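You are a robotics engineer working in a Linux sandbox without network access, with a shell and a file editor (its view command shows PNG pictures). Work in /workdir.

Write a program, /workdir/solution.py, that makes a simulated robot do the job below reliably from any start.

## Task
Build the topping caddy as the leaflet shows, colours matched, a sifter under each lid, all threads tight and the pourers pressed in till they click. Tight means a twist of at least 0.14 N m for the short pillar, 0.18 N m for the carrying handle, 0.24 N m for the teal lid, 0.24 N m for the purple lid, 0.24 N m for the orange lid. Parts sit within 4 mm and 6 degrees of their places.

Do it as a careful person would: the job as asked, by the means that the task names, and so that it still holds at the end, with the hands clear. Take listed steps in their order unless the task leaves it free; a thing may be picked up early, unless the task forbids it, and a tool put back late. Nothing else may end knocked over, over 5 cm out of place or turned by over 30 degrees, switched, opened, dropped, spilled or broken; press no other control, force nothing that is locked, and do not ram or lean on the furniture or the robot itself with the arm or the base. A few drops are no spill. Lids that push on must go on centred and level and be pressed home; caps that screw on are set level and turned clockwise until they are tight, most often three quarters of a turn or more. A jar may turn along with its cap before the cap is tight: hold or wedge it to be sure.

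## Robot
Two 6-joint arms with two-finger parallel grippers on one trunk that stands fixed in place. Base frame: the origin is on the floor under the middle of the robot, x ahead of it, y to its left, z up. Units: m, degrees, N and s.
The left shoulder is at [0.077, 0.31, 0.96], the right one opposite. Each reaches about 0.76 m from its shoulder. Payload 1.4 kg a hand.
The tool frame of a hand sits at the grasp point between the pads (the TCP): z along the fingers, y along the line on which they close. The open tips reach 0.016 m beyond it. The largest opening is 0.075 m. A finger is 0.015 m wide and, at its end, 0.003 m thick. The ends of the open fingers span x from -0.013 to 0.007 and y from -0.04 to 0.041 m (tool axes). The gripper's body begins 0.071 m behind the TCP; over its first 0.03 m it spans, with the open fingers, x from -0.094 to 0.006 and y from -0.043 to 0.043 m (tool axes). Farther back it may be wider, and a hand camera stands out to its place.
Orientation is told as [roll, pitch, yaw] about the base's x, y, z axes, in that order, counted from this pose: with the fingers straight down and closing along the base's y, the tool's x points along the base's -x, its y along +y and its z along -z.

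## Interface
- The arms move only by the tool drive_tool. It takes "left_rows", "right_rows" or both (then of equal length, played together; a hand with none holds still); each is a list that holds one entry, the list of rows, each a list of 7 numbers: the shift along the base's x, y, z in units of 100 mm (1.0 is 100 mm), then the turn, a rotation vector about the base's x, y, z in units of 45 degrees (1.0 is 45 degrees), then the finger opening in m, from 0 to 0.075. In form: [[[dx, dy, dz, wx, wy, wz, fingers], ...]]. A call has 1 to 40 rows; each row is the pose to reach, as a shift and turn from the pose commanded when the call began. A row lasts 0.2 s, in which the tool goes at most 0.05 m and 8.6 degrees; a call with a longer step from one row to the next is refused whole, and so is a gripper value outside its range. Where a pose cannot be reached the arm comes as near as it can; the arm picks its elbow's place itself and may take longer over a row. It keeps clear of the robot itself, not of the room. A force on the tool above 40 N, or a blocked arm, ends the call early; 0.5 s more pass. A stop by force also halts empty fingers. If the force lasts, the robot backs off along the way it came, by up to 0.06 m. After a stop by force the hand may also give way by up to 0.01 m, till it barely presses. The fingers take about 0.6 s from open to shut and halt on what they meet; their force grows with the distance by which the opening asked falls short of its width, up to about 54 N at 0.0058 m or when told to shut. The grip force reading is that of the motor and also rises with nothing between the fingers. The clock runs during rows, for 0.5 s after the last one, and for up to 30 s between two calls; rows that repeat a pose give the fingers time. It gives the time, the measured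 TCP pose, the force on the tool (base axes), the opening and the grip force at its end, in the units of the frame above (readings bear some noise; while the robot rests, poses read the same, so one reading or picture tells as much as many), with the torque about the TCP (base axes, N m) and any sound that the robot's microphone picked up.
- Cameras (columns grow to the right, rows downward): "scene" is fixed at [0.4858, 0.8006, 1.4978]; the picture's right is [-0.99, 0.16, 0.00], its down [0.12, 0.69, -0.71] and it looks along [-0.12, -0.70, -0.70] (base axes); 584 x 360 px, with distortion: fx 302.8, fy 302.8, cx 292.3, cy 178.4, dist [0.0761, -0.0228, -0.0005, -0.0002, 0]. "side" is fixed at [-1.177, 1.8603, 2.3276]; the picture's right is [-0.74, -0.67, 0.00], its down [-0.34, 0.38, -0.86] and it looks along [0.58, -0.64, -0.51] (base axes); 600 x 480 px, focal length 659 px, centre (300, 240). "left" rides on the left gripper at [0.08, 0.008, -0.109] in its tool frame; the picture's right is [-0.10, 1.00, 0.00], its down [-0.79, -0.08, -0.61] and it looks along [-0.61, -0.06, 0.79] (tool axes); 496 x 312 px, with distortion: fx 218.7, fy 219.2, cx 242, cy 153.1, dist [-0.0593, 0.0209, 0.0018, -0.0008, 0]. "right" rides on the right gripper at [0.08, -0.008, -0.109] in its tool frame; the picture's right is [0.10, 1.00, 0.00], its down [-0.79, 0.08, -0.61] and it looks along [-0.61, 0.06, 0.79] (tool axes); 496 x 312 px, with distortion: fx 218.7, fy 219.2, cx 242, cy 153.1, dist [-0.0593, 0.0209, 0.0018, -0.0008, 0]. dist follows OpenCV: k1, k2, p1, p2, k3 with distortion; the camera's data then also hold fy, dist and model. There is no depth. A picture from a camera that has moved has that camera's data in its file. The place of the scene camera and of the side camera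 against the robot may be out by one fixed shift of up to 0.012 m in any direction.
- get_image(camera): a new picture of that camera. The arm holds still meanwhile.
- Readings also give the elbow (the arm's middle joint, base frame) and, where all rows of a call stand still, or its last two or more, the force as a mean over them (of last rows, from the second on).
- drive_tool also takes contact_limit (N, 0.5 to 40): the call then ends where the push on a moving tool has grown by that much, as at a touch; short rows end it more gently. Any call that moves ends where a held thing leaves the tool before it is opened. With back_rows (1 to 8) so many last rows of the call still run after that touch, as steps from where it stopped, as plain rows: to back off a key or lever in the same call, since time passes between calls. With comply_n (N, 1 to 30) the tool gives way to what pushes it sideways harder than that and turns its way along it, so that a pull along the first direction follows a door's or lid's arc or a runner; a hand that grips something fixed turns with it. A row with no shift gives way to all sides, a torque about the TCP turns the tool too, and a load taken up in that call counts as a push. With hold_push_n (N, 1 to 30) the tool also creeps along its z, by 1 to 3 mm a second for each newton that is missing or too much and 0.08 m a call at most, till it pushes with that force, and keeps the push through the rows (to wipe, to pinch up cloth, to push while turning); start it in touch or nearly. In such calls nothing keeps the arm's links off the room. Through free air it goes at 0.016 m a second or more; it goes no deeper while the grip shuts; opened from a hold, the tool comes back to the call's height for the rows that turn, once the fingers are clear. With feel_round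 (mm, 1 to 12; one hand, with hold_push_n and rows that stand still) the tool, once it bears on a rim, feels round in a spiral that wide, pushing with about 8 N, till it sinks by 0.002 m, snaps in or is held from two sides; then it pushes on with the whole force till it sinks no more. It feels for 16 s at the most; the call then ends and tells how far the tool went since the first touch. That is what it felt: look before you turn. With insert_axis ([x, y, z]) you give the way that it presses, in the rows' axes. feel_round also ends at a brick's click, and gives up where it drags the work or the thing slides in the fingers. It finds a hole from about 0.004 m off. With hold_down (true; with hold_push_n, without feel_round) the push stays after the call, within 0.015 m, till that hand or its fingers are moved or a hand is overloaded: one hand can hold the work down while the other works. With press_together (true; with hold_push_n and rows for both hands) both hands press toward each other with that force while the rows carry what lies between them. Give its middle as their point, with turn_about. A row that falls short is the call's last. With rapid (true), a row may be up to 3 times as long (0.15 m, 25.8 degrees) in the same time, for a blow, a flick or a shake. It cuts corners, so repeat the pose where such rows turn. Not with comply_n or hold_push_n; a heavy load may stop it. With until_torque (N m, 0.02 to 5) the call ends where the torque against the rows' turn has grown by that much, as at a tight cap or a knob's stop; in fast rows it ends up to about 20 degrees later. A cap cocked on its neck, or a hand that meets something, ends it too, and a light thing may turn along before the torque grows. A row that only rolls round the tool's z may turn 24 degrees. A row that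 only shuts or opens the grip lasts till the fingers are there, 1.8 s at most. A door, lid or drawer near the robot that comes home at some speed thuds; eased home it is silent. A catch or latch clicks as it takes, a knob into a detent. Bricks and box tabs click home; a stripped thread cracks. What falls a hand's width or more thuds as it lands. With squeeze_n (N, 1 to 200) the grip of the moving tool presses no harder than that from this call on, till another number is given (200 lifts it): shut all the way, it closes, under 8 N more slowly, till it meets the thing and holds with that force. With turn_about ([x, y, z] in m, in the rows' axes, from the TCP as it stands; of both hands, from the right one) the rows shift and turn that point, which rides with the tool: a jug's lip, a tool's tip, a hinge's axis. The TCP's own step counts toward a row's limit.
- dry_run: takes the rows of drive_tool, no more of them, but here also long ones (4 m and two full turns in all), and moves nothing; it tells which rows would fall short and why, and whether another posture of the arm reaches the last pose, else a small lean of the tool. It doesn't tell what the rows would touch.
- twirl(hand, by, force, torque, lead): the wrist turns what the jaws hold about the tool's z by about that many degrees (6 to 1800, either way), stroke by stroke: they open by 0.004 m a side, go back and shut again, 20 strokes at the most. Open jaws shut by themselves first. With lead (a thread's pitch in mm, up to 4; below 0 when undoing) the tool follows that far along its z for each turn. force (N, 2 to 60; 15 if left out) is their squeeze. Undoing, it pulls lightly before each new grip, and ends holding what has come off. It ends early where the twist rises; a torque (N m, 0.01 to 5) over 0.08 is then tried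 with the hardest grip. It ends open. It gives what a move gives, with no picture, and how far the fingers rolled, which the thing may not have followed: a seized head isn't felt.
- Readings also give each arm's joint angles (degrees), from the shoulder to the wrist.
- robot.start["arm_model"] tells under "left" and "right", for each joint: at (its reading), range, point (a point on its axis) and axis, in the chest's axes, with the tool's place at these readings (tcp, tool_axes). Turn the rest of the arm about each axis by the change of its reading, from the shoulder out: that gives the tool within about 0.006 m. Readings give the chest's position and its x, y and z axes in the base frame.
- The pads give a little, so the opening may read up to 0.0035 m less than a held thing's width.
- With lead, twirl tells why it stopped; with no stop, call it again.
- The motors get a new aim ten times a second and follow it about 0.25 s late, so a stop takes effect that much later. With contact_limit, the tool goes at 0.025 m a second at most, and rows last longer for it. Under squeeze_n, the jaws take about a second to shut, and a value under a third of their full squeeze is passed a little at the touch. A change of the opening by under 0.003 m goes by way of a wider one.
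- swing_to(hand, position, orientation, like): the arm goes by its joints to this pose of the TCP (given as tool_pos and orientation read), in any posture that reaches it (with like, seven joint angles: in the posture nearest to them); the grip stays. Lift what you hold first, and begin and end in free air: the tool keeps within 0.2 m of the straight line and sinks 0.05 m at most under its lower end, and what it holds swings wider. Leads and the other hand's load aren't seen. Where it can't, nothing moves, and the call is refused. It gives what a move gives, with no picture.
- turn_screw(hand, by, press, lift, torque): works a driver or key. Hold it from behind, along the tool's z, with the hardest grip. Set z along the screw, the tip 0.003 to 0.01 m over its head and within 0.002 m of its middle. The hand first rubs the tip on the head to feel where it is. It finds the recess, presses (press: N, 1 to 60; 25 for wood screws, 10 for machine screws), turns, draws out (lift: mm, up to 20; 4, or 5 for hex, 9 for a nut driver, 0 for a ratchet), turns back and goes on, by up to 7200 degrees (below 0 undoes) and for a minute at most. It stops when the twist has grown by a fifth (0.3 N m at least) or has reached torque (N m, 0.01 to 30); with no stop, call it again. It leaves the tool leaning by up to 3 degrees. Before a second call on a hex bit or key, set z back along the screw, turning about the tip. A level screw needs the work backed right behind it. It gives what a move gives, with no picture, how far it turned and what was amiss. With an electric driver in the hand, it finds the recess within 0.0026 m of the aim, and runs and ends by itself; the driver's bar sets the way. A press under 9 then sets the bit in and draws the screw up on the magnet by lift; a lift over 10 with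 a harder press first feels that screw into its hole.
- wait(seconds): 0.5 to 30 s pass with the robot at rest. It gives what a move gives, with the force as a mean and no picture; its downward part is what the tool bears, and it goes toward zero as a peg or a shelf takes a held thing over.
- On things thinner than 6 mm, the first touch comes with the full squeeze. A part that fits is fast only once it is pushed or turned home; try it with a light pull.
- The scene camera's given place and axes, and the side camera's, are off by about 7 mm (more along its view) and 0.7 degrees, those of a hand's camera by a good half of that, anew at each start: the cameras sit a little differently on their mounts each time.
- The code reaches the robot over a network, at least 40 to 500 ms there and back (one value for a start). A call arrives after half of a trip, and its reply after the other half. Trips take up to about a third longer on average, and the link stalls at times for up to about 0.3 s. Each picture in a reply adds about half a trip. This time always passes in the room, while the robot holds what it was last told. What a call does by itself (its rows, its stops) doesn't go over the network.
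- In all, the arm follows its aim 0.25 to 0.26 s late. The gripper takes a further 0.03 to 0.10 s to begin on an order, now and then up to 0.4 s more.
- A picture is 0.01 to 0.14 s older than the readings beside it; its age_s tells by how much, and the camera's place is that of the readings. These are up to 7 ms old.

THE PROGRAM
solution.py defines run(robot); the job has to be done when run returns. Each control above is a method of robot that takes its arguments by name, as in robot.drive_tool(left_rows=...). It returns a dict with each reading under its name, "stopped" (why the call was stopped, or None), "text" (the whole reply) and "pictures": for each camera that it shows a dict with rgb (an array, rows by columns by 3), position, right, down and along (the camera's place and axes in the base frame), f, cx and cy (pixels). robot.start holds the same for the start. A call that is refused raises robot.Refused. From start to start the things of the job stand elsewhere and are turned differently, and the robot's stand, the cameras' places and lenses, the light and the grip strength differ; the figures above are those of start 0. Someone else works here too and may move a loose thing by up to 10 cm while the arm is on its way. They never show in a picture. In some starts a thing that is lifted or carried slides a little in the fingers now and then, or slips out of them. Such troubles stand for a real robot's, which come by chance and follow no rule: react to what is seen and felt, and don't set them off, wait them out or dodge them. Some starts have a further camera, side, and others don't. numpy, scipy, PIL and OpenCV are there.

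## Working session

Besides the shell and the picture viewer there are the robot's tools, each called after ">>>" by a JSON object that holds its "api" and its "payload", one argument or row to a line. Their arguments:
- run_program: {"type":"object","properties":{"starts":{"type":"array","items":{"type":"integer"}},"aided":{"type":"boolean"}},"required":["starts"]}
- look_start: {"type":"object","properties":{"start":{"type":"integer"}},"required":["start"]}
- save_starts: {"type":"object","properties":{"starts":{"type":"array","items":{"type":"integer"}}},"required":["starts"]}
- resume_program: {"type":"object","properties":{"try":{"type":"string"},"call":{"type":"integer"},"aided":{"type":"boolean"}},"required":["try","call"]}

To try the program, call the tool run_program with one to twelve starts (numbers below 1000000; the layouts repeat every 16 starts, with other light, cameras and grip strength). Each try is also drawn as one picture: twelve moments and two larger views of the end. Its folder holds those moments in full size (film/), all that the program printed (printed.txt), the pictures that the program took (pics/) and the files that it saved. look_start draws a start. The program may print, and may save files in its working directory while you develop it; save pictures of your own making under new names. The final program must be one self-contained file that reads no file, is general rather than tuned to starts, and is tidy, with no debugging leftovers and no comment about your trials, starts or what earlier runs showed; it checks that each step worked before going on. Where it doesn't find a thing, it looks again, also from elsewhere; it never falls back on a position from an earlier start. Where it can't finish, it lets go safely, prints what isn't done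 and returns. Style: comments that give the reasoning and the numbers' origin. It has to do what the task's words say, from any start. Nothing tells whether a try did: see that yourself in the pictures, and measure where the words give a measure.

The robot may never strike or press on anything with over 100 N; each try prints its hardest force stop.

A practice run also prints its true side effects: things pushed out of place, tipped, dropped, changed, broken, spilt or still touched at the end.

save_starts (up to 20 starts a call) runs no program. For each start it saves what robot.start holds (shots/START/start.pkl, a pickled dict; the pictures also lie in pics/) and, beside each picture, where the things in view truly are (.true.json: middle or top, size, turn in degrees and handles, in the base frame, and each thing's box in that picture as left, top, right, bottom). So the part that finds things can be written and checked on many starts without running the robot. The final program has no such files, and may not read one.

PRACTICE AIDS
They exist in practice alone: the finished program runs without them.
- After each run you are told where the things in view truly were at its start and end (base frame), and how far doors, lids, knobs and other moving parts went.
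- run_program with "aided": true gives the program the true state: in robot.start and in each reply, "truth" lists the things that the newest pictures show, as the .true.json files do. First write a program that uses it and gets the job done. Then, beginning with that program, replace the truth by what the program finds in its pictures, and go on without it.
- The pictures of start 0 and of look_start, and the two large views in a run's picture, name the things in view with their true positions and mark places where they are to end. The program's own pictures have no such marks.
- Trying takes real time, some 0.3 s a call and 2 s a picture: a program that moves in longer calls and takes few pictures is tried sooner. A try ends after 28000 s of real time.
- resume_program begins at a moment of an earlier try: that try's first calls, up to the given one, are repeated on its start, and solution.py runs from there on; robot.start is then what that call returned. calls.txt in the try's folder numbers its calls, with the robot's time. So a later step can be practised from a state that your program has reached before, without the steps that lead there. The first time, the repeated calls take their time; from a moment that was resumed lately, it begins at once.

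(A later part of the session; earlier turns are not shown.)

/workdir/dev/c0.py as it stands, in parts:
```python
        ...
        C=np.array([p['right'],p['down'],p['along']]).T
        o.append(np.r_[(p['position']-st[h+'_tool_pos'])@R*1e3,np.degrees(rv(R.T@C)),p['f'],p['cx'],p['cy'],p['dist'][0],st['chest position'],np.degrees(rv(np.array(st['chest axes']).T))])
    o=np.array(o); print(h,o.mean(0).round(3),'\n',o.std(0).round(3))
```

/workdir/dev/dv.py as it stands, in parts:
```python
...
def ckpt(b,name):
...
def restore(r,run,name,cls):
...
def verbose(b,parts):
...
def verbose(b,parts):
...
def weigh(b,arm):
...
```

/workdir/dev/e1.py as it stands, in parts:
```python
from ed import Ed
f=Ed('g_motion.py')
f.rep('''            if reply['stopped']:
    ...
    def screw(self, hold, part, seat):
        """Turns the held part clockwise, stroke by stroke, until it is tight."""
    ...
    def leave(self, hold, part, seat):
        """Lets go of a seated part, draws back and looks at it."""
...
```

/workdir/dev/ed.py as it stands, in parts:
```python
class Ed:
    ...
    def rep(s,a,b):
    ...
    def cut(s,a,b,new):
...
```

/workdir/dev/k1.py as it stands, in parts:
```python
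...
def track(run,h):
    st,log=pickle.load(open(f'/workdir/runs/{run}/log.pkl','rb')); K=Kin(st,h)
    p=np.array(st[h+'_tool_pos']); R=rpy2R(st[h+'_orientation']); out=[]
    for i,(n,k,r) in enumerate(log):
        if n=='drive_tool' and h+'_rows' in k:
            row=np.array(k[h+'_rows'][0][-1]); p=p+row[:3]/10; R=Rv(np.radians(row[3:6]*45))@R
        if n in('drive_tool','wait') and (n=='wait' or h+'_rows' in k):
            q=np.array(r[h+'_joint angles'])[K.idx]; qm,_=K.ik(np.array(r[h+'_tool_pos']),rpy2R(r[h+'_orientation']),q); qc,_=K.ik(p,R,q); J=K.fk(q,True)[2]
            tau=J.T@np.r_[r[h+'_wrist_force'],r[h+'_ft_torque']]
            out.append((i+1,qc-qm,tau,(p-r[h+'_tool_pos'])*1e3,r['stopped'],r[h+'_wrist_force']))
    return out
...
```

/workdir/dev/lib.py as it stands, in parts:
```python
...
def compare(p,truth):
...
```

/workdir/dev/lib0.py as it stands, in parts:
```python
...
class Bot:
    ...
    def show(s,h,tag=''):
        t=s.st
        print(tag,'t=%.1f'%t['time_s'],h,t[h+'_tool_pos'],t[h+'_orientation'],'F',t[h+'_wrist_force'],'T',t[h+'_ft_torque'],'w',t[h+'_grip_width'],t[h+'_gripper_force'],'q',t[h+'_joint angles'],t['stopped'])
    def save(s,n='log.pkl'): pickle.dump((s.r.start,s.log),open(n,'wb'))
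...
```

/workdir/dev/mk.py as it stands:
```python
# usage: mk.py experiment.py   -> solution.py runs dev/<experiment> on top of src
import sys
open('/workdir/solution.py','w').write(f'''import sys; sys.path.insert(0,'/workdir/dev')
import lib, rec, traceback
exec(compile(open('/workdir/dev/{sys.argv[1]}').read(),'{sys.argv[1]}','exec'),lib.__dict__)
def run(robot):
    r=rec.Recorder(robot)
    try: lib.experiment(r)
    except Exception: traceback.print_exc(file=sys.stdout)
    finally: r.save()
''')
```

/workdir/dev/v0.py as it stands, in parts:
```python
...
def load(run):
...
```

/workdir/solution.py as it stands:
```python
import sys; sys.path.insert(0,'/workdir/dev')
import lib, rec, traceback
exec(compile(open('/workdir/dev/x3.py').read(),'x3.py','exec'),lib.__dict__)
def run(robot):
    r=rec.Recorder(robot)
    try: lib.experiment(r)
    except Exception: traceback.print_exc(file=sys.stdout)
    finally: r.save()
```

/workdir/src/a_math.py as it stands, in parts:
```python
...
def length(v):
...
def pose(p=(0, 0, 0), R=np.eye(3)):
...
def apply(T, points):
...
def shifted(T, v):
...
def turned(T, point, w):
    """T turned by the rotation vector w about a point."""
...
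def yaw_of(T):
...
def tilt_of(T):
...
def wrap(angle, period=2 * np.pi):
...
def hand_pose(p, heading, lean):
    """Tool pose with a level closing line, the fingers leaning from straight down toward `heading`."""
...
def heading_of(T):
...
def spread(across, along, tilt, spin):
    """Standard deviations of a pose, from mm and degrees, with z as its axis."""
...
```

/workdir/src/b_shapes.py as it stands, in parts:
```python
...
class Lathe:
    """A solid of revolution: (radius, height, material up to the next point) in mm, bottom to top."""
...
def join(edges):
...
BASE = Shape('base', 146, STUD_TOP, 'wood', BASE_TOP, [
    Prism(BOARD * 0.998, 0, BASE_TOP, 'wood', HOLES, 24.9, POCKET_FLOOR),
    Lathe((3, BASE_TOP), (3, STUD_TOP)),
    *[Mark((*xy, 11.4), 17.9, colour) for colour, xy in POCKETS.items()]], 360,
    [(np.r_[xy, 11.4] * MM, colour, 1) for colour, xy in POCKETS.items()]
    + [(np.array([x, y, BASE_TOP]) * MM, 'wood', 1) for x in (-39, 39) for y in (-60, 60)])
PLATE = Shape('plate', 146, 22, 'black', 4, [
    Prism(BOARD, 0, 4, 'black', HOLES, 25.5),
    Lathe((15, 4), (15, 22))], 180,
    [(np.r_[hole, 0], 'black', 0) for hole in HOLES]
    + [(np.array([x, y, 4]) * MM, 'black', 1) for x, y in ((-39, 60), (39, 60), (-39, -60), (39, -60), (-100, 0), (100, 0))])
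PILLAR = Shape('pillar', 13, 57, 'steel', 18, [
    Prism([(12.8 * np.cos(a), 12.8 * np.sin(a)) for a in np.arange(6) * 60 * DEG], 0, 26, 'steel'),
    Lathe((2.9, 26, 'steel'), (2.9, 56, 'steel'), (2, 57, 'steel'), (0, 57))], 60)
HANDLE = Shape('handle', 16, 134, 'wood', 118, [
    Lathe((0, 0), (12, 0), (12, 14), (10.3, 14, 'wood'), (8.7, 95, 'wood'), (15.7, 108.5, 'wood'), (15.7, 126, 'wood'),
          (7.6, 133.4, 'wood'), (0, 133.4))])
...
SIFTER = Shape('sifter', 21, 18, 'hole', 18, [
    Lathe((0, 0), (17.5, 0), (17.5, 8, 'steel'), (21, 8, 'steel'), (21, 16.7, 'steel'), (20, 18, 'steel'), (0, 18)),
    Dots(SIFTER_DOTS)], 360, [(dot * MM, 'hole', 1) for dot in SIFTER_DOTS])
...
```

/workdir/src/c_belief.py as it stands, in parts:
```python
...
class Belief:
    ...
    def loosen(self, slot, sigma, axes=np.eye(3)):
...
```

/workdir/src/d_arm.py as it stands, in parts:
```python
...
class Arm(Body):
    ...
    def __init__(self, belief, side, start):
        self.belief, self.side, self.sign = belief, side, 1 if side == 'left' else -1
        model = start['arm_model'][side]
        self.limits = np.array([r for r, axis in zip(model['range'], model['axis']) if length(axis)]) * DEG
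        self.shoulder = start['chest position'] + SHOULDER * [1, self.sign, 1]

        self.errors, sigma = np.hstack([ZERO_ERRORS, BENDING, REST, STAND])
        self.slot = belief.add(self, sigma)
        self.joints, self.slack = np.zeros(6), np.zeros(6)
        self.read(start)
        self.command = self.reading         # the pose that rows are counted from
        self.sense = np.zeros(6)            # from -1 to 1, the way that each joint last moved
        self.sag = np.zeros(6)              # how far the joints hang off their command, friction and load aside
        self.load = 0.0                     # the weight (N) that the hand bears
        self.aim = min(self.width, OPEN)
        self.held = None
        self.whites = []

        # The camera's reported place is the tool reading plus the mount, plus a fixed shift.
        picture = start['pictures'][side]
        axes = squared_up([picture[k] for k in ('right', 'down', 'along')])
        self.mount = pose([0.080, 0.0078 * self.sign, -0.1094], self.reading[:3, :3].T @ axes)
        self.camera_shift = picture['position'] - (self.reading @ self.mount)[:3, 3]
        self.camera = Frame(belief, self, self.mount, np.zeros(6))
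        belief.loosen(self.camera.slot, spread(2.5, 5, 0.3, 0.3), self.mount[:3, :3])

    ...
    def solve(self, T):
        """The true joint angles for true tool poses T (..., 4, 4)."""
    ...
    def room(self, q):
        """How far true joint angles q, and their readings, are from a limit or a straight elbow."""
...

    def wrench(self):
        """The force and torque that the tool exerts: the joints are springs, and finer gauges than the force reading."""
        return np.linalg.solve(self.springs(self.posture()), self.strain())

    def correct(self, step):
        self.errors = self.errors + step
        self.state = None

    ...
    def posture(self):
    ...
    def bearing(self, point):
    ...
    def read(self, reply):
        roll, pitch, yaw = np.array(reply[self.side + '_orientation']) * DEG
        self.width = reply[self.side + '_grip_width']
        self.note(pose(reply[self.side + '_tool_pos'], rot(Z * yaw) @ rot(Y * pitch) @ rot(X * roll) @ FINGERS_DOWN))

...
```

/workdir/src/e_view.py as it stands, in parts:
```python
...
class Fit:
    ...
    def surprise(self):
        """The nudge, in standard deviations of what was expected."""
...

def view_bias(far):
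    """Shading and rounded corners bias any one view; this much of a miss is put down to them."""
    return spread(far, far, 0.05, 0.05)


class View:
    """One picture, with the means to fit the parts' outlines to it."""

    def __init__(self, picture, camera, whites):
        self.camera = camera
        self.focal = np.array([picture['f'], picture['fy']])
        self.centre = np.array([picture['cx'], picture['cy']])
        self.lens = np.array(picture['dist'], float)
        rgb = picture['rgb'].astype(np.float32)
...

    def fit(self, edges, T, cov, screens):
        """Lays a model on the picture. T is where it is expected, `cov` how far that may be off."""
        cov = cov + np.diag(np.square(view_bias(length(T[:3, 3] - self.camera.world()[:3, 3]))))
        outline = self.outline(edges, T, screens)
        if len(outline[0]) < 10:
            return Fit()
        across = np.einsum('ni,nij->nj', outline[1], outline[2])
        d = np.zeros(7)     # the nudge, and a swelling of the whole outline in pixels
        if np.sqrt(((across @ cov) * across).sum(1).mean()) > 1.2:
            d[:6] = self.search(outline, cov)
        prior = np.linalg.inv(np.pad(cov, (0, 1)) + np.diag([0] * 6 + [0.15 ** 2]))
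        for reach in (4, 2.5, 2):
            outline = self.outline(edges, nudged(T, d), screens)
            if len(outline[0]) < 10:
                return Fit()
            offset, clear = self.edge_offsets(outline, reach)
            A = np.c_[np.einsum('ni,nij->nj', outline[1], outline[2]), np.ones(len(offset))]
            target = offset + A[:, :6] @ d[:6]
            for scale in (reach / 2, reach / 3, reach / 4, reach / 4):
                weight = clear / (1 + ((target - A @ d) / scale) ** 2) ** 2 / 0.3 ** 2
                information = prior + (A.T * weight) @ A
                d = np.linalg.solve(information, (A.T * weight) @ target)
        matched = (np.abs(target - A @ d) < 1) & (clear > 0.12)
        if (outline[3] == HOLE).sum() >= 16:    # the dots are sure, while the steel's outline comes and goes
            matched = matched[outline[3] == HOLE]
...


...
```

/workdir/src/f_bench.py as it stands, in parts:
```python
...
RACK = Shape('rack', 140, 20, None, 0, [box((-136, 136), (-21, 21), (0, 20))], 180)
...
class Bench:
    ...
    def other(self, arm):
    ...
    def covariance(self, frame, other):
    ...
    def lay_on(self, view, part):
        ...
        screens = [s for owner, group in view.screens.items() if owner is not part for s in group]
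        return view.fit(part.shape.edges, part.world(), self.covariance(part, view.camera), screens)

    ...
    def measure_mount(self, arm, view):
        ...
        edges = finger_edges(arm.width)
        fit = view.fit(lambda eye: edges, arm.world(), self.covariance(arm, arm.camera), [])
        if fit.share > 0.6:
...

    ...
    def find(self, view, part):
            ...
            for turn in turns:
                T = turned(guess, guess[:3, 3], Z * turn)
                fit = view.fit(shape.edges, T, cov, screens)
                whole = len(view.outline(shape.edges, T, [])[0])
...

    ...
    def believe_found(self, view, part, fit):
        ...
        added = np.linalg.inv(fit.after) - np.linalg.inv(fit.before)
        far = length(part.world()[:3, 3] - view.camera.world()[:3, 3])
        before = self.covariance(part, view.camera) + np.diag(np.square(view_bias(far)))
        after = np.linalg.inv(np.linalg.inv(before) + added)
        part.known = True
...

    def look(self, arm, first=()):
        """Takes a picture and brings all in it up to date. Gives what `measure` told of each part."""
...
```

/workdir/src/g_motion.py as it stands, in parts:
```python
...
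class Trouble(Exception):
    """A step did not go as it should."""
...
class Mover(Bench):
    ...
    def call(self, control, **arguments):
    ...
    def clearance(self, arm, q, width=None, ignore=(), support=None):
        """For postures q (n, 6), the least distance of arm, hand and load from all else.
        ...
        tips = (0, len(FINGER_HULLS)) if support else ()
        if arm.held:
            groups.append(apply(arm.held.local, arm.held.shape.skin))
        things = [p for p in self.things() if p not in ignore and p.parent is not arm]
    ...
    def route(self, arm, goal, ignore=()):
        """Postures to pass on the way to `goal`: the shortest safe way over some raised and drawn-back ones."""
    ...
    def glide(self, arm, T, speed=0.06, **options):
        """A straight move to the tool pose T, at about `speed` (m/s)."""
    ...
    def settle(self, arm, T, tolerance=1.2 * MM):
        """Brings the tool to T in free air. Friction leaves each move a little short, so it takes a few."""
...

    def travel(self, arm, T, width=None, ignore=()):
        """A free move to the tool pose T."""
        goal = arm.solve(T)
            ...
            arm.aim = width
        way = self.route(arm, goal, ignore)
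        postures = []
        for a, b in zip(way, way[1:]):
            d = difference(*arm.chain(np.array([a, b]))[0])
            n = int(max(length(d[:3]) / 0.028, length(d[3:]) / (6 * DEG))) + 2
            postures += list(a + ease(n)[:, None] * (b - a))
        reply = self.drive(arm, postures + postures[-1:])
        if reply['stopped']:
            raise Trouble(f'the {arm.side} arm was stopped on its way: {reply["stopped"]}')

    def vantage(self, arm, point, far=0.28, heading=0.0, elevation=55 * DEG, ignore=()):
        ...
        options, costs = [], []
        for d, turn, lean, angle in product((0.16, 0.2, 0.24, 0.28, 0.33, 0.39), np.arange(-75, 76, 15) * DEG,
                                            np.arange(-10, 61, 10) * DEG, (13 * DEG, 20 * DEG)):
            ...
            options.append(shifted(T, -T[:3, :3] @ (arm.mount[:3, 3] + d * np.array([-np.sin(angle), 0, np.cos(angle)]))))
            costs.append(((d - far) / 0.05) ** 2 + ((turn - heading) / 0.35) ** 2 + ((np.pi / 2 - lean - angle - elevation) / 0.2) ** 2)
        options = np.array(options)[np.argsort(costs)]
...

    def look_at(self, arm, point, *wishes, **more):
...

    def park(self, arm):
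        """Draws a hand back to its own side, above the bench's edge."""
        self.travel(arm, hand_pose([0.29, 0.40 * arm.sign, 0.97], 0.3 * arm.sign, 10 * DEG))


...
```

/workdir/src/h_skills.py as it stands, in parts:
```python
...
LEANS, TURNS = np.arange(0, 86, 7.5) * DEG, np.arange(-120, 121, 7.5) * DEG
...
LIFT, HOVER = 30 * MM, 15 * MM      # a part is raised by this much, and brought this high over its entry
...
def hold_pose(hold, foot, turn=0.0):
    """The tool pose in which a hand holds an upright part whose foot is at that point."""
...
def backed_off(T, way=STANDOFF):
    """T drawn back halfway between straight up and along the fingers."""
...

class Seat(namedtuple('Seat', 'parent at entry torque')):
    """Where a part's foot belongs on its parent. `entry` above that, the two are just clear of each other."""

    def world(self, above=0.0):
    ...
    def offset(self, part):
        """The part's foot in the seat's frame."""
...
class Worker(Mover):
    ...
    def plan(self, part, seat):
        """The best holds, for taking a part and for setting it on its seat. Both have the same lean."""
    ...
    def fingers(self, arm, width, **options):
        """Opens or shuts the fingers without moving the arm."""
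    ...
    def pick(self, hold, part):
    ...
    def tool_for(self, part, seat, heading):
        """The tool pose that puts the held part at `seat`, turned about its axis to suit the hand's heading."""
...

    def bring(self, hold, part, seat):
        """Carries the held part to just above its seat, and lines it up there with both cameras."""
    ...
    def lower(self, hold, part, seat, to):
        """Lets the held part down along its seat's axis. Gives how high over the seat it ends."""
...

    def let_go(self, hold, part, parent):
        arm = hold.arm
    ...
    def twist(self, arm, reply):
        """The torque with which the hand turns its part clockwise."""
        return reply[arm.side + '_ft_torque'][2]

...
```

View /workdir/start0/pics/000_scene.png

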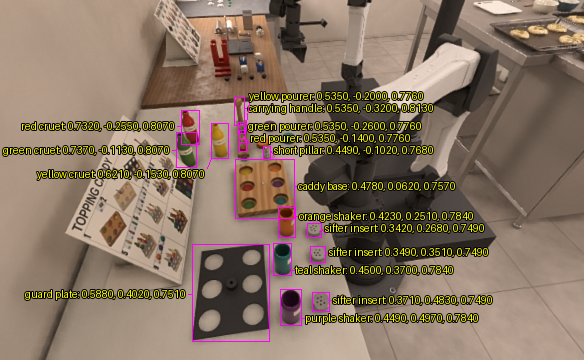

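```bash
cd /workdir/dev; cat > x3.py <<'E'
def experiment(r):
    b=restore(r,'017_start0','hover',Worker)
    part=b.plate; seat=Seat(b.base,Z*50.3*MM,31*MM,0); verbose(b,[part]); arm=b.left
    give=Hold(arm,GRIPS['plate'][0],30*DEG,heading_of(arm.world()))
    print(b.lower(give,part,seat,-4*MM)/MM); st(b,arm,'down',part)
    print(b.leave(give,part,seat),seat.offset(part)/MM,tr(b,part),tr(b,b.base))
    for a in b.arms:
        q=np.array([a.posture(),a.solve(hand_pose([0.29, 0.40 * a.sign, 0.97], 0.3 * a.sign, 10 * DEG))])
        print(a.side,b.clearance(a,q)/MM,b.clearance(a,q,ignore=[b.other(a)])/MM,a.room(q)/DEG)
    b.park(b.right); b.park(b.left)
    ckpt(b,'plate')
    part=b.handle; seat=Seat(b.base,Z*72.3*MM,9*MM,.18); verbose(b,[part],[b.plate,b.base])
    take,give=b.plan(part,seat); arm=take.arm
    b.pick(take,part); weigh(b,arm); tru(b,part); b.bring(give,part,seat); print('offset',seat.offset(part)/MM,tr(b,part),tr(b,b.base))
    print(b.lower(give,part,seat,0)/MM); st(b,arm,'down',part); b.park(b.other(arm)); ckpt(b,'hdown')
    hold=b.screw(give,part,seat); print(b.leave(hold,part,seat),seat.offset(part)/MM,tr(b,part),tr(b,b.plate),tr(b,b.base)); b.park(arm); ckpt(b,'handle')
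E
python3 mk.py x3.py
```

```text
(no output)
```

>>> {"api": "resume_program", "payload": {
  "try": "017_start0",
  "call": 228,
  "aided": true
}}

```text
start 0: the program ran to its end; ended at 551 s after 30 calls; force stops 0; side effects: none; picture: runs/018_start0/film.png
truly, at the start (base frame, m): caddy base middle [0.478, 0.062, 0.757], turned -89.0 degrees; guard plate middle [0.588, 0.402, 0.751], turned -92.0 degrees; green cruet middle [0.737, -0.113, 0.807], turned -141.0 degrees; red cruet middle [0.732, -0.255, 0.807], turned -139.0 degrees; yellow cruet middle [0.621, -0.153, 0.807], turned -144.0 degrees; teal shaker middle [0.45, 0.37, 0.784], turned -65.0 degrees; sifter insert middle [0.342, 0.268, 0.749], turned -85.0 degrees; purple shaker middle [0.449, 0.497, 0.784], turned -83.0 degrees; sifter insert middle [0.349, 0.351, 0.749], turned -70.0 degrees; orange shaker middle [0.423, 0.251, 0.784], turned -62.0 degrees; sifter insert middle [0.371, 0.483, 0.749], turned -46.0 degrees; short pillar middle [0.449, -0.102, 0.768], turned -113.0 degrees; carrying handle middle [0.535, -0.32, 0.813], turned -90.0 degrees; green pourer middle [0.535, -0.26, 0.776], turned -90.0 degrees; red pourer middle [0.535, -0.14, 0.776], turned -90.0 degrees; yellow pourer middle [0.535, -0.2, 0.776], turned -90.0 degrees
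truly, at the end (base frame, m): caddy base middle [0.477, 0.062, 0.757], turned -90.0 degrees; guard plate middle [0.477, 0.062, 0.802], turned -89.0 degrees; green cruet middle [0.737, -0.113, 0.807], turned -141.0 degrees; red cruet middle [0.732, -0.255, 0.807], turned -139.0 degrees; yellow cruet middle [0.621, -0.153, 0.807], turned -144.0 degrees; teal shaker middle [0.45, 0.37, 0.784], turned -65.0 degrees; sifter insert middle [0.342, 0.268, 0.749], turned -85.0 degrees; purple shaker middle [0.449, 0.497, 0.784], turned -83.0 degrees; sifter insert middle [0.349, 0.351, 0.749], turned -70.0 degrees; orange shaker middle [0.423, 0.251, 0.784], turned -62.0 degrees; sifter insert middle [0.371, 0.483, 0.749], turned -46.0 degrees; short pillar middle [0.477, 0.062, 0.793], turned -87.0 degrees; carrying handle middle [0.517, 0.139, 0.803], turned -29.0 degrees; green pourer middle [0.535, -0.26, 0.776], turned -90.0 degrees; red pourer middle [0.535, -0.14, 0.776], turned -90.0 degrees; yellow pourer middle [0.535, -0.2, 0.776], turned -90.0 degrees
-0.2740273961454598
  down z 74.2 h -39.6 F [-0.3, 0.0, -0.9] [0.01, 0.02, 0.0] w 0.0271 54.1 [478  62 801] -89.0 0 
    see l plate 395/396 s 1.0 [ 0.7 -0.4  0.5  0.2  0.1  0. ]
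True [ 0.107  0.314 -0.151] [477  63 801] -90.0 0 [477  62 757] -90.0 0
left [-17.298  40.   ] [28.341 40.   ] [37.8   22.649]
right [28.959 40.   ] [28.959 40.   ] [55.403 20.143]
## checkpoint plate call 7 t=506.7
plan handle 0.96 right h 117 lean 45 head -48 -> 86
    see r handle 99/106 s 1.3 [ 0.2  0.6 -0.3  0.  -0.  -0.4]
    see r handle 101/115 s 0.4 [ 0.1 -0.1  0.  -0.2 -0.2  0.9]
  force [ 0.2  0.2 -0.4] sag [ 0.03 -0.19 -0.05 -0.03  0.18  0.29]
   handle belief-truth [-7.7 -2.7  0.9] truth [0.531, -0.321, 0.839] -90.0 1 belief yaw -70 tilt 1.7
    see r handle 102/111 s 1.0 [-0.  -1.   0.1 -0.4  0.   2.3]
    see l handle 73/75 s 0.7 [ 0.1  0.   0.3 -0.1  0.  -0.1]
    see r handle 102/111 s 1.1 [-0.  -0.4 -0.2 -0.1 -0.   0.4]
    see l handle 73/75 s 0.6 [ 0.  -0.2 -0.1 -0.1  0.  -0. ]
offset [-0.476 -0.167 13.904] [477  65 894] 44.0 0 [477  62 757] -90.0 0
8.08736438514701
  down z 197.4 h 85.9 F [1.6, 0.5, 2.5] [-0.12, 0.04, 0.0] w 0.0302 53.9 [479  65 888] 44.0 1 
## checkpoint hdown call 26 t=544.4
Traceback (most recent call last):
  File "solution.py", line 6, in run
    try: lib.experiment(r)
         ~~~~~~~~~~~~~~^^^
  File "x3.py", line 16, in experiment
    for f in sorted(glob.glob(f'/workdir/shots/{start%16}/pics/*.true.json')):
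         ^^^^^^^^^^^^^^^^^^^^^^^
  File "/workdir/src/h_skills.py", line 241, in screw
    self.regrip(hold, part, seat)
    ~~~~~~~~~~~^^^^^^^^^^^^^^^^^^
  File "/workdir/src/h_skills.py", line 211, in regrip
    self.grasp(hold, part)
    ~~~~~~~~~~^^^^^^^^^^^^
  File "/workdir/src/h_skills.py", line 129, in grasp
    raise Trouble(f'the fingers closed to {arm.width / MM:.0f} mm on the {part.name}')
lib.Trouble: the fingers closed to 0 mm on the handle
```

View /workdir/runs/018_start0/film.png

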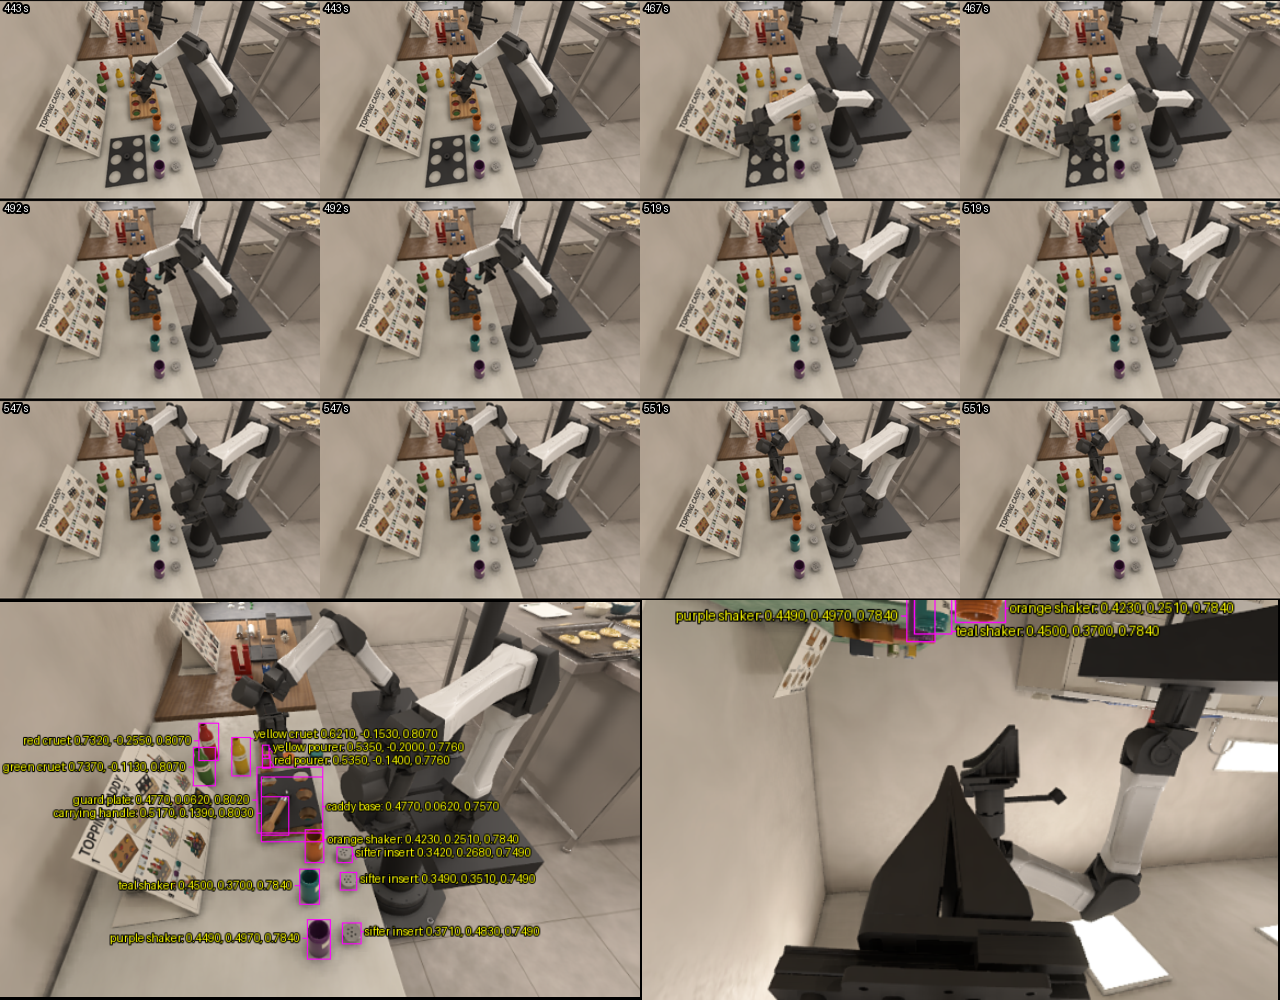

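```bash
cd /workdir/runs/018_start0; cat calls.txt | tail -32 | cut -c1-200; ls pics
```

```text
227 487.9 s get_image
228 489.5 s drive_tool
229 492.2 s drive_tool
230 493.5 s drive_tool
231 494.8 s drive_tool
232 496.6 s drive_tool
233 497.1 s get_image
234 502.4 s drive_tool
235 506.7 s drive_tool
236 510.7 s drive_tool
237 511.0 s get_image
238 512.7 s drive_tool
239 514.6 s drive_tool
240 515.9 s drive_tool
241 517.2 s drive_tool
242 519.1 s drive_tool
243 519.5 s get_image
244 521.1 s wait
245 528.5 s drive_tool
246 528.9 s get_image
247 533.5 s drive_tool
248 533.9 s get_image
249 535.7 s drive_tool
250 536.1 s get_image
251 536.8 s get_image
252 538.4 s drive_tool
253 540.1 s drive_tool
254 544.4 s drive_tool
255 546.1 s drive_tool
256 547.4 s drive_tool
257 549.7 s drive_tool
258 551.0 s drive_tool
281_left.json
281_left.png
285_right.json
285_right.png
292_right.json
292_right.png
295_right.json
295_right.png
297_left.json
297_left.png
299_right.json
299_right.png
300_left.json
300_left.png
```

```bash
cd /workdir/dev; rm -f ../v/*.png; cat > w1.py <<'E'
from lib import *
import lib,sys
sys.modules['__main__'].__dict__.update({k:v for k,v in lib.__dict__.items() if not k.startswith('__')})
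ims=[]
for f in ('295_right','297_left','299_right','300_left'):
    im=cv2.imread(f'/workdir/runs/018_start0/pics/{f}.png'); ims.append(cv2.resize(cv2.rotate(im,cv2.ROTATE_180),None,fx=1.6,fy=1.6,interpolation=cv2.INTER_CUBIC))
cv2.imwrite('/workdir/v/a.png',np.vstack([np.hstack(ims[:2]),np.hstack(ims[2:])]))
E
python3 w1.py
```

```text
(no output)
```

View /workdir/v/a.png

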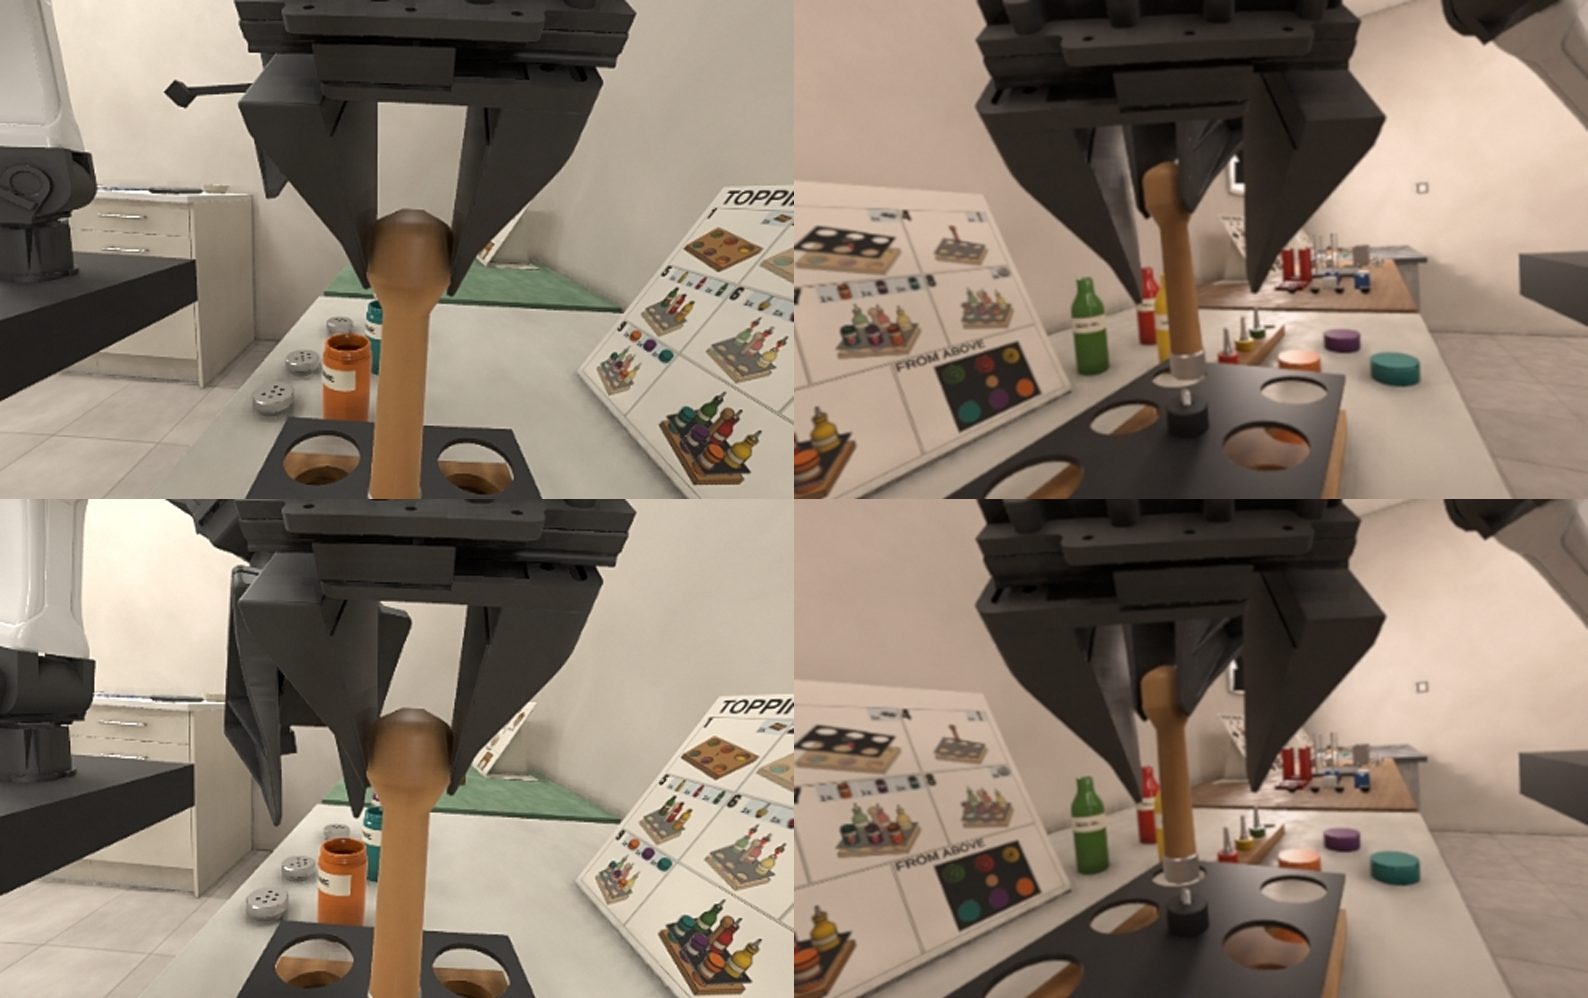

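```bash
cd /workdir/dev; cat > /tmp/e.py <<'E'
from ed import Ed
Ed('b_shapes.py').rep("Lathe((0, 0), (12, 0), (12, 14), (10.3, 14, 'wood')","Lathe((0, 0, 'steel'), (12, 0, 'steel'), (12, 14), (10.3, 14, 'wood')")
e=Ed('e_view.py')
e.cut("def view_bias(far):","class View:","")
e.rep('''    def fit(self, edges, T, cov, screens):
        """Lays a model on the picture. T is where it is expected, `cov` how far that may be off."""
        cov = cov + np.diag(np.square(view_bias(length(T[:3, 3] - self.camera.world()[:3, 3]))))
''','''    def bias(self, T, size):
        """Shading and rounded corners bias any one view. An outline is off by a quarter pixel, and the model
        by 0.3 mm; the distance, which follows from the size in the picture, suffers most."""
        ray = T[:3, 3] - self.camera.world()[:3, 3]
        across = 0.001 * length(ray)
        scale = (0.3 * MM + across) / size
        cov = np.diag(np.square([across] * 3 + [scale / 2] * 3))
        cov[:3, :3] += np.outer(ray, ray) * scale ** 2
        return cov

    def fit(self, edges, size, T, cov, screens):
        """Lays a model on the picture. T is where it is expected, `cov` how far that may be off."""
        cov = cov + self.bias(T, size)
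''')
e=Ed('f_bench.py')
e.rep("view.fit(part.shape.edges, part.world()","view.fit(part.shape.edges, part.shape.size, part.world()")
e.rep("view.fit(lambda eye: edges, arm.world()","view.fit(lambda eye: edges, 0.1, arm.world()")
e.rep("view.fit(shape.edges, T, cov","view.fit(shape.edges, shape.size, T, cov")
e.rep('''        far = length(part.world()[:3, 3] - view.camera.world()[:3, 3])
        before = self.covariance(part, view.camera) + np.diag(np.square(view_bias(far)))
''','''        before = self.covariance(part, view.camera) + view.bias(part.world(), part.shape.size)
''')
e=Ed('g_motion.py')
e.rep("        if arm.held:\n","        if arm.held and arm.held not in ignore:\n")
e.rep('''        way = self.route(arm, goal, ignore)
''','''        try:
            way = self.route(arm, goal, ignore)
        except Trouble:
            if self.other(arm).held or not shoo:
                raise
            self.park(self.other(arm), shoo=False)
            way = self.route(arm, goal, ignore)
''')
e.rep('''    def travel(self, arm, T, width=None, ignore=()):
        """A free move to the tool pose T."""''','''    def travel(self, arm, T, width=None, ignore=(), shoo=True):
        """A free move to the tool pose T. With `shoo`, an idle other arm that bars the way is parked."""''')
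e.rep("def park(self, arm):","def park(self, arm, shoo=True):").rep("0.3 * arm.sign, 10 * DEG))","0.3 * arm.sign, 10 * DEG), shoo=shoo)")
e.rep("np.arange(-75, 76, 15) * DEG,","np.arange(-90, 91, 15) * DEG,")
e.rep("((turn - heading) / 0.35) ** 2","(wrap(turn - heading, np.pi) / 0.35) ** 2")
Ed('d_arm.py').cut("    def wrench(self):","    def correct(self, step):","")
e=Ed('h_skills.py')
e.rep("'parent at entry torque'","'parent at rest entry torque'")
e.rep('''`entry` above that, the two are just clear of each other."""''','''It comes to lie `rest` above that before it is screwed
    or pressed home; `entry` above it, the two are just clear of each other."""''')
e.cut("    def bring(self","    def let_go(",'''    def doubt(self, part, seat):
        """How unsure it is where the part's foot is over its seat: the largest spread, and its heading."""
        spreads, ways = np.linalg.eigh(self.covariance(part, seat.parent)[:2, :2])
        return np.sqrt(spreads[1]), np.arctan2(ways[1, 1], ways[0, 1])

    def line_up(self, hold, part, seat):
        """Lines the held part up over its seat. A camera tells little along its line of sight, so the
        other hand's camera goes to look across the way that is least sure."""
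        arm, watcher = hold.arm, self.other(hold.arm)
        self.belief.loosen(part.slot, np.r_[1 * MM, 0.5 * MM, 1 * MM, 0.3 * DEG, 1.5 * DEG, 0.3 * DEG])
        self.look(arm, [part])
        point = seat.world(seat.entry + 5 * MM)[:3, 3]
        for views in range(3):
            doubt, way = self.doubt(part, seat)
            self.note('doubt', doubt, way)  # DEV
            if views and doubt < 0.45 * MM:
                break
            self.look_at(watcher, point, 0.18, way + np.pi / 2 - watcher.bearing(point), 30 * DEG, ignore=[part])
        self.glide(arm, self.tool_for(part, seat.world(seat.entry + 4 * MM), hold.heading), 0.03)
        self.look(watcher, [part])
        self.settle(arm, self.tool_for(part, seat.world(seat.entry + 4 * MM), hold.heading))

    def insert(self, hold, part, seat):
        """Carries the held part to its seat and lets it down there. If it lands on a rim, it is lifted and aimed anew."""
        arm, watcher = hold.arm, self.other(hold.arm)
        self.travel(arm, self.tool_for(part, seat.world(seat.entry + HOVER), hold.heading))
        for _ in range(6):
            self.line_up(hold, part, seat)
            self.glide(arm, self.tool_for(part, seat.world(seat.rest - 4 * MM), hold.heading), 0.025, wrench=np.zeros(6))
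            self.look(watcher, [part])
            self.note('lowered', arm, part, seat)  # DEV
            if seat.offset(part)[2] < seat.rest + 2 * MM:
                return self.park(watcher)
            self.glide(arm, self.tool_for(part, seat.world(seat.entry + 8 * MM), hold.heading), 0.03)
        raise Trouble(f'the {part.name} does not go in')

''')
E
python3 /tmp/e.py 2>&1 | tail -3 || true; PYTHONPATH=. python3 /tmp/e.py 2>&1 | tail -3
cat > dv.py <<'E'
# helpers for experiments
import os,glob
U=np.repeat([MM,DEG],3)
def ckpt(b,name):
    r=b.robot; n=b.__dict__.pop('note',None); b.robot=None
    t=[x[2]['time_s'] for x in r.log if 'time_s' in x[2]]
    pickle.dump(b,open(f'ck_{name}.pkl','wb')); b.robot=r
    if n: b.note=n
    print(f'## checkpoint {name} call {len(r.log)} t={t[-1] if t else 0}')
def restore(r,run,name,cls):
    b=pickle.load(open(glob.glob(f'/workdir/runs/{run}*/ck_{name}.pkl')[0],'rb')); b.robot=r; b.__class__=cls
    for a in b.arms: a.read(r.start)
    b.base.shape,b.plate.shape,b.pillar.shape,b.handle.shape,b.rack.shape=BASE,PLATE,PILLAR,HANDLE,RACK
    for s in b.sifters: s.shape=SIFTER
    for d,f in ((b.cruets,cruet_shape),(b.pourers,pourer_shape),(b.shakers,shaker_shape),(b.lids,lid_shape)):
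        for c in d: d[c].shape=f(c)
    return b
def tru(b,p,label=''):
    c=compare(p,getattr(b.robot,'latest',[]))
    print(' ',label,p.name,*(('belief-truth',c[0].round(1),'truth',c[1]['centre'],c[1]['yaw'],c[1]['tilt'],'belief yaw %.0f tilt %.1f'%(yaw_of(p.world())/DEG,tilt_of(p.world())/DEG)) if c else ['no truth']))
def last(b): return [x[2] for x in b.robot.log if 'time_s' in x[2]][-1]
def show(*Ss):
    for i,l in enumerate(LEANS): print('%3.0f'%(l/DEG),*[''.join('.' if v<=0 else str(min(9,int(v*10))) for v in S[i]) for S in Ss])
def tr(b,p):
    if isinstance(p,str): t=[t for t in b.robot.latest if t['name']==p]; t=t[0] if t else None
    else: c=compare(p,getattr(b.robot,'latest',[])); t=c and c[1]
    return '%s %s %s'%((np.array(t['centre'])*1e3).round().astype(int),t['yaw'],t['tilt']) if t else '?'
def st(b,arm,label='',*names):
    r=last(b)
    extra=[l[:110] for l in r['text'].split('\n') if l.split(':')[0].split('_')[0] not in('left','right','time','chest position','chest axes') and 'joints allow' not in l]
    print(' ',label,'z %.1f h %.1f'%((arm.world()[2,3]-TABLE)/MM,heading_of(arm.world())/DEG),'F',r[arm.side+'_wrist_force'],r[arm.side+'_ft_torque'],'w',r[arm.side+'_grip_width'],r[arm.side+'_gripper_force'],*[tr(b,n) for n in names],extra or '')
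def verbose(b,parts,more=()):
    def note(what,*a):
        if what=='measure' and a[1] in parts and a[2].shown: f=a[2]; print('    see',a[0].camera.parent.side[0],a[1].name,'%d/%d'%(f.matched,f.shown),'s %.1f'%f.surprise(),(f.nudge/U).round(1))
        if what=='plan': print('plan',a[0].name,'%.2f'%a[1],a[2].arm.side,'h %.0f lean %.0f head %.0f -> %.0f'%(a[2].grip.height/MM,a[2].lean/DEG,a[2].heading/DEG,a[3].heading/DEG))
        if what=='twist': print('    twist',a[2],'%.1f'%(heading_of(a[0].world())/DEG),tr(b,a[1]),*[tr(b,m) for m in more])
        if what=='stroke': print('    stroke %.0f'%(heading_of(a[0].world())/DEG),last(b)[a[0].side+'_ft_torque'][2],'STOP' if last(b)['stopped'] else '',tr(b,a[1]),*[tr(b,m) for m in more])
        if what=='doubt': print('    doubt %.2f at %.0f'%(a[0]/MM,a[1]/DEG))
        if what=='lowered': print('    lowered',(a[2].offset(a[1])/MM).round(1),tr(b,a[1]),tr(b,a[2].parent))
    b.note=note
def weigh(b,arm):
    f=np.mean([b.call('wait',seconds=.5)[arm.side+'_wrist_force'] for _ in range(1)],0); print('  force',f,'sag',(arm.sag/DEG).round(2))
E
cat > x3.py <<'E'
def experiment(r):
    b=restore(r,'018_start0','plate',Worker)
    part=b.handle; seat=Seat(b.plate,Z*22*MM,4*MM,9*MM,.18); verbose(b,[part],[b.plate,b.base])
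    take,give=b.plan(part,seat); arm=take.arm
    b.pick(take,part); b.insert(give,part,seat); ckpt(b,'hdown')
    hold=b.screw(give,part,seat); print(b.leave(hold,part,seat),seat.offset(part)/MM,tr(b,part),tr(b,b.plate),tr(b,b.base)); b.park(arm); ckpt(b,'handle')
E
python3 mk.py x3.py; python3 -c "import lib"; grep -n "def insert" ../src/*.py
```

```text
  File "/tmp/e.py", line 1, in <module>
    from ed import Ed
ModuleNotFoundError: No module named 'ed'
../src/h_skills.py:186:    def insert(self, hold, part, seat):
```

>>> {"api": "resume_program", "payload": {
  "try": "018_start0",
  "call": 235,
  "aided": true
}}

```text
start 0: the program ran to its end; ended at 810 s after 105 calls; force stops 0; side effects: none; picture: runs/019_start0/film.png
truly, at the start (base frame, m): caddy base middle [0.478, 0.062, 0.757], turned -89.0 degrees; guard plate middle [0.588, 0.402, 0.751], turned -92.0 degrees; green cruet middle [0.737, -0.113, 0.807], turned -141.0 degrees; red cruet middle [0.732, -0.255, 0.807], turned -139.0 degrees; yellow cruet middle [0.621, -0.153, 0.807], turned -144.0 degrees; teal shaker middle [0.45, 0.37, 0.784], turned -65.0 degrees; sifter insert middle [0.342, 0.268, 0.749], turned -85.0 degrees; purple shaker middle [0.449, 0.497, 0.784], turned -83.0 degrees; sifter insert middle [0.349, 0.351, 0.749], turned -70.0 degrees; orange shaker middle [0.423, 0.251, 0.784], turned -62.0 degrees; sifter insert middle [0.371, 0.483, 0.749], turned -46.0 degrees; short pillar middle [0.449, -0.102, 0.768], turned -113.0 degrees; carrying handle middle [0.535, -0.32, 0.813], turned -90.0 degrees; green pourer middle [0.535, -0.26, 0.776], turned -90.0 degrees; red pourer middle [0.535, -0.14, 0.776], turned -90.0 degrees; yellow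 pourer middle [0.535, -0.2, 0.776], turned -90.0 degrees
truly, at the end (base frame, m): caddy base middle [0.486, 0.058, 0.757], turned -85.0 degrees; guard plate middle [0.486, 0.058, 0.801], turned -89.0 degrees; green cruet middle [0.737, -0.113, 0.807], turned -141.0 degrees; red cruet middle [0.732, -0.255, 0.807], turned -139.0 degrees; yellow cruet middle [0.621, -0.153, 0.807], turned -144.0 degrees; teal shaker middle [0.45, 0.37, 0.784], turned -65.0 degrees; sifter insert middle [0.342, 0.268, 0.749], turned -85.0 degrees; purple shaker middle [0.449, 0.497, 0.784], turned -83.0 degrees; sifter insert middle [0.349, 0.351, 0.749], turned -70.0 degrees; orange shaker middle [0.423, 0.251, 0.784], turned -62.0 degrees; sifter insert middle [0.371, 0.483, 0.749], turned -46.0 degrees; short pillar middle [0.486, 0.058, 0.793], turned -86.0 degrees; carrying handle middle [0.486, 0.058, 0.879], turned 17.0 degrees; green pourer middle [0.535, -0.26, 0.776], turned -90.0 degrees; red pourer middle [0.535, -0.14, 0.776], turned -90.0 degrees; yellow pourer middle [0.535, -0.2, 0.776], turned -90.0 degrees
 0.33 at 87
    see l handle 113/119 s 1.1 [ 0.2 -1.4 -0.2  0.1 -0.1 -0.4]
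    see l handle 111/119 s 1.4 [ 0.1 -1.7 -0.2 -0.   0.   0. ]
    lowered [ 0.3 -0.8  8.5] [478  64 887] 43.0 0 [477  63 801] -90.0 0
    see r handle 102/111 s 1.0 [-0.1 -1.  -0.4 -0.3  0.2 -0.1]
    doubt 1.02 at 89
    see l handle 97/102 s 2.6 [ 3.1  1.1  0.3  0.2 -0.1  0.2]
    doubt 0.39 at -173
    see l handle 97/103 s 1.3 [ 1.8  0.1 -1.  -0.   0.   0. ]
    see l handle 97/101 s 0.9 [ 1.7  0.1 -0.4 -0.  -0.1 -0.1]
    lowered [ 0.7 -1.2  7.9] [478  63 887] 43.0 0 [477  63 801] -90.0 0
    see r handle 101/110 s 1.2 [-0.1 -1.1 -0.3 -0.9 -0.   0.4]
    doubt 0.97 at 88
    see l handle 99/103 s 1.7 [ 1.5  0.7 -0.2  0.8 -0.  -0.2]
    doubt 0.40 at -175
    see l handle 97/101 s 2.2 [ 2.9  0.6 -0.1  0.2 -0.1  0. ]
    see l handle 95/101 s 1.5 [ 1.4 -0.5 -0.3 -0.3 -0.   0. ]
    lowered [-0.  -0.9  3.9] [477  62 883] 43.0 0 [477  62 801] -90.0 0
## checkpoint hdown call 40 t=579.3
    stroke -4 0.06  [477  62 883] -46.0 0 [477  62 801] -90.0 0 [477  62 757] -90.0 0
    stroke -27 -0.06  [480  61 882] -175.0 0 [480  61 801] -88.0 0 [480  61 757] -88.0 0
    stroke -27 -0.02  [480  61 882] 57.0 0 [480  61 801] -88.0 0 [480  61 757] -88.0 0
    stroke -27 -0.01  [481  61 882] -71.0 0 [481  61 801] -88.0 0 [481  60 757] -88.0 0
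    stroke -27 -0.02  [481  61 881] 162.0 0 [481  61 801] -88.0 0 [481  60 757] -88.0 0
    stroke -27 -0.02  [482  60 881] 34.0 0 [481  60 801] -88.0 0 [481  60 757] -88.0 0
    stroke -27 -0.04  [482  60 881] -93.0 0 [481  60 801] -88.0 0 [482  60 757] -88.0 0
    stroke -27 0.02  [482  60 880] 140.0 0 [482  60 801] -88.0 0 [482  60 757] -87.0 0
    stroke -27 -0.01  [484  59 880] 12.0 0 [484  59 801] -87.0 0 [484  59 757] -86.0 0
    stroke -27 -0.02  [485  58 880] -116.0 0 [485  58 801] -86.0 0 [485  58 757] -86.0 0
    stroke -27 0.02  [486  58 879] 116.0 0 [486  58 801] -86.0 0 [486  58 757] -85.0 0
    stroke 21 -0.06 STOP [486  58 879] 36.0 0 [486  58 801] -86.0 0 [486  58 757] -85.0 0
    twist 0.19 15.4 [486  58 879] 30.0 0 [486  58 801] -88.0 0 [486  58 757] -85.0 0
    twist 0.23 8.9 [486  58 879] 24.0 0 [486  58 801] -89.0 0 [486  58 757] -85.0 0
    twist 0.29 3.3 [486  58 879] 18.0 0 [486  58 801] -89.0 0 [486  58 757] -85.0 0
    twist 0.38 1.8 [486  58 879] 17.0 0 [486  58 801] -89.0 0 [486  58 757] -85.0 0
None [ -3.202 -11.163   6.684] [486  58 879] 17.0 0 [486  58 801] -89.0 0 [486  58 757] -85.0 0
## checkpoint handle call 105 t=809.4
```

```bash
cd /workdir/dev; cat > x3.py <<'E'
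def experiment(r):
    b=restore(r,'019_start0','handle',Worker); verbose(b,[b.plate,b.base])
    b.handle.put(b.plate,pose(Z*22*MM),spread(.3,.3,.3,0)); b.belief.loosen(b.base.slot,spread(8,0,0,4)); b.belief.loosen(b.plate.slot,spread(0,0,0,4))
    arm=b.left
    for a in (b.right,b.left):
        b.look_at(a,b.base.world()[:3,3]+Z*.04,.26,0,45*DEG); b.park(a) if a is b.right else 0
    tru(b,b.base); tru(b,b.plate); print('rel',yaw_of(b.plate.local)/DEG)
    B=b.base.world(); p=apply(B,np.array([0,-83,52])*MM)
    T=hand_pose(p,yaw_of(B),10*DEG); T=shifted(T,-10*MM*T[:3,2])
    b.travel(arm,shifted(T,Z*.04),.032); b.look(arm); b.glide(arm,T,.04); b.settle(arm,T); b.fingers(arm,0.); st(b,arm,'pinch')
    ckpt(b,'pinch')
    c=B[:3,3]; T0=arm.world()
    for a in (-2,-4,-6,0,3,6,8,10,12):
        b.glide(arm,turned(T0,c,Z*a*DEG),.02,wrench=np.zeros(6)); st(b,arm,'turn %d'%a,b.plate,b.base,b.handle,b.pillar)
    b.glide(arm,arm.world(),wrench=np.zeros(6)); b.fingers(arm,.03); b.glide(arm,shifted(arm.world(),Z*.04)); 
    b.belief.loosen(b.base.slot,spread(3,0,0,4)); b.belief.loosen(b.plate.slot,spread(0,0,0,4))
    b.look_at(arm,b.base.world()[:3,3]+Z*.04,.26,0,45*DEG); print('rel',yaw_of(b.plate.local)/DEG); b.park(arm); ckpt(b,'straight')
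    arm=b.right; foot=b.handle.world()[:3,3]; hold=Hold(arm,GRIPS['handle'][0],30*DEG,80*DEG); T=hold_pose(hold,foot)
    b.travel(arm,backed_off(T),.046); b.look(arm); T=hold_pose(hold,b.handle.world()[:3,3]); b.glide(arm,T,.04); b.settle(arm,T); b.fingers(arm,0.)
    T0=arm.world()
    for f in (3,5,7,9):
        b.glide(arm,shifted(T0,Z*.008),.02,wrench=np.r_[0,0,f,0,0,0]); st(b,arm,'lift %d'%f,b.plate,b.base,b.handle)
        if arm.world()[2,3]>T0[2,3]+.005: break
    T1=shifted(turned(T0,foot,-Z*70*DEG),[-.05,-.05,.008])
    b.glide(arm,T1,.04,wrench=np.r_[0,0,f,0,0,0]); st(b,arm,'moved',b.plate,b.base,b.handle)
    b.glide(arm,shifted(T1,-Z*.008),.04,wrench=np.zeros(6)); st(b,arm,'down',b.plate,b.base,b.handle)
    b.fingers(arm,.046); b.glide(arm,backed_off(arm.world()))
E
python3 mk.py x3.py
```

```text
(no output)
```

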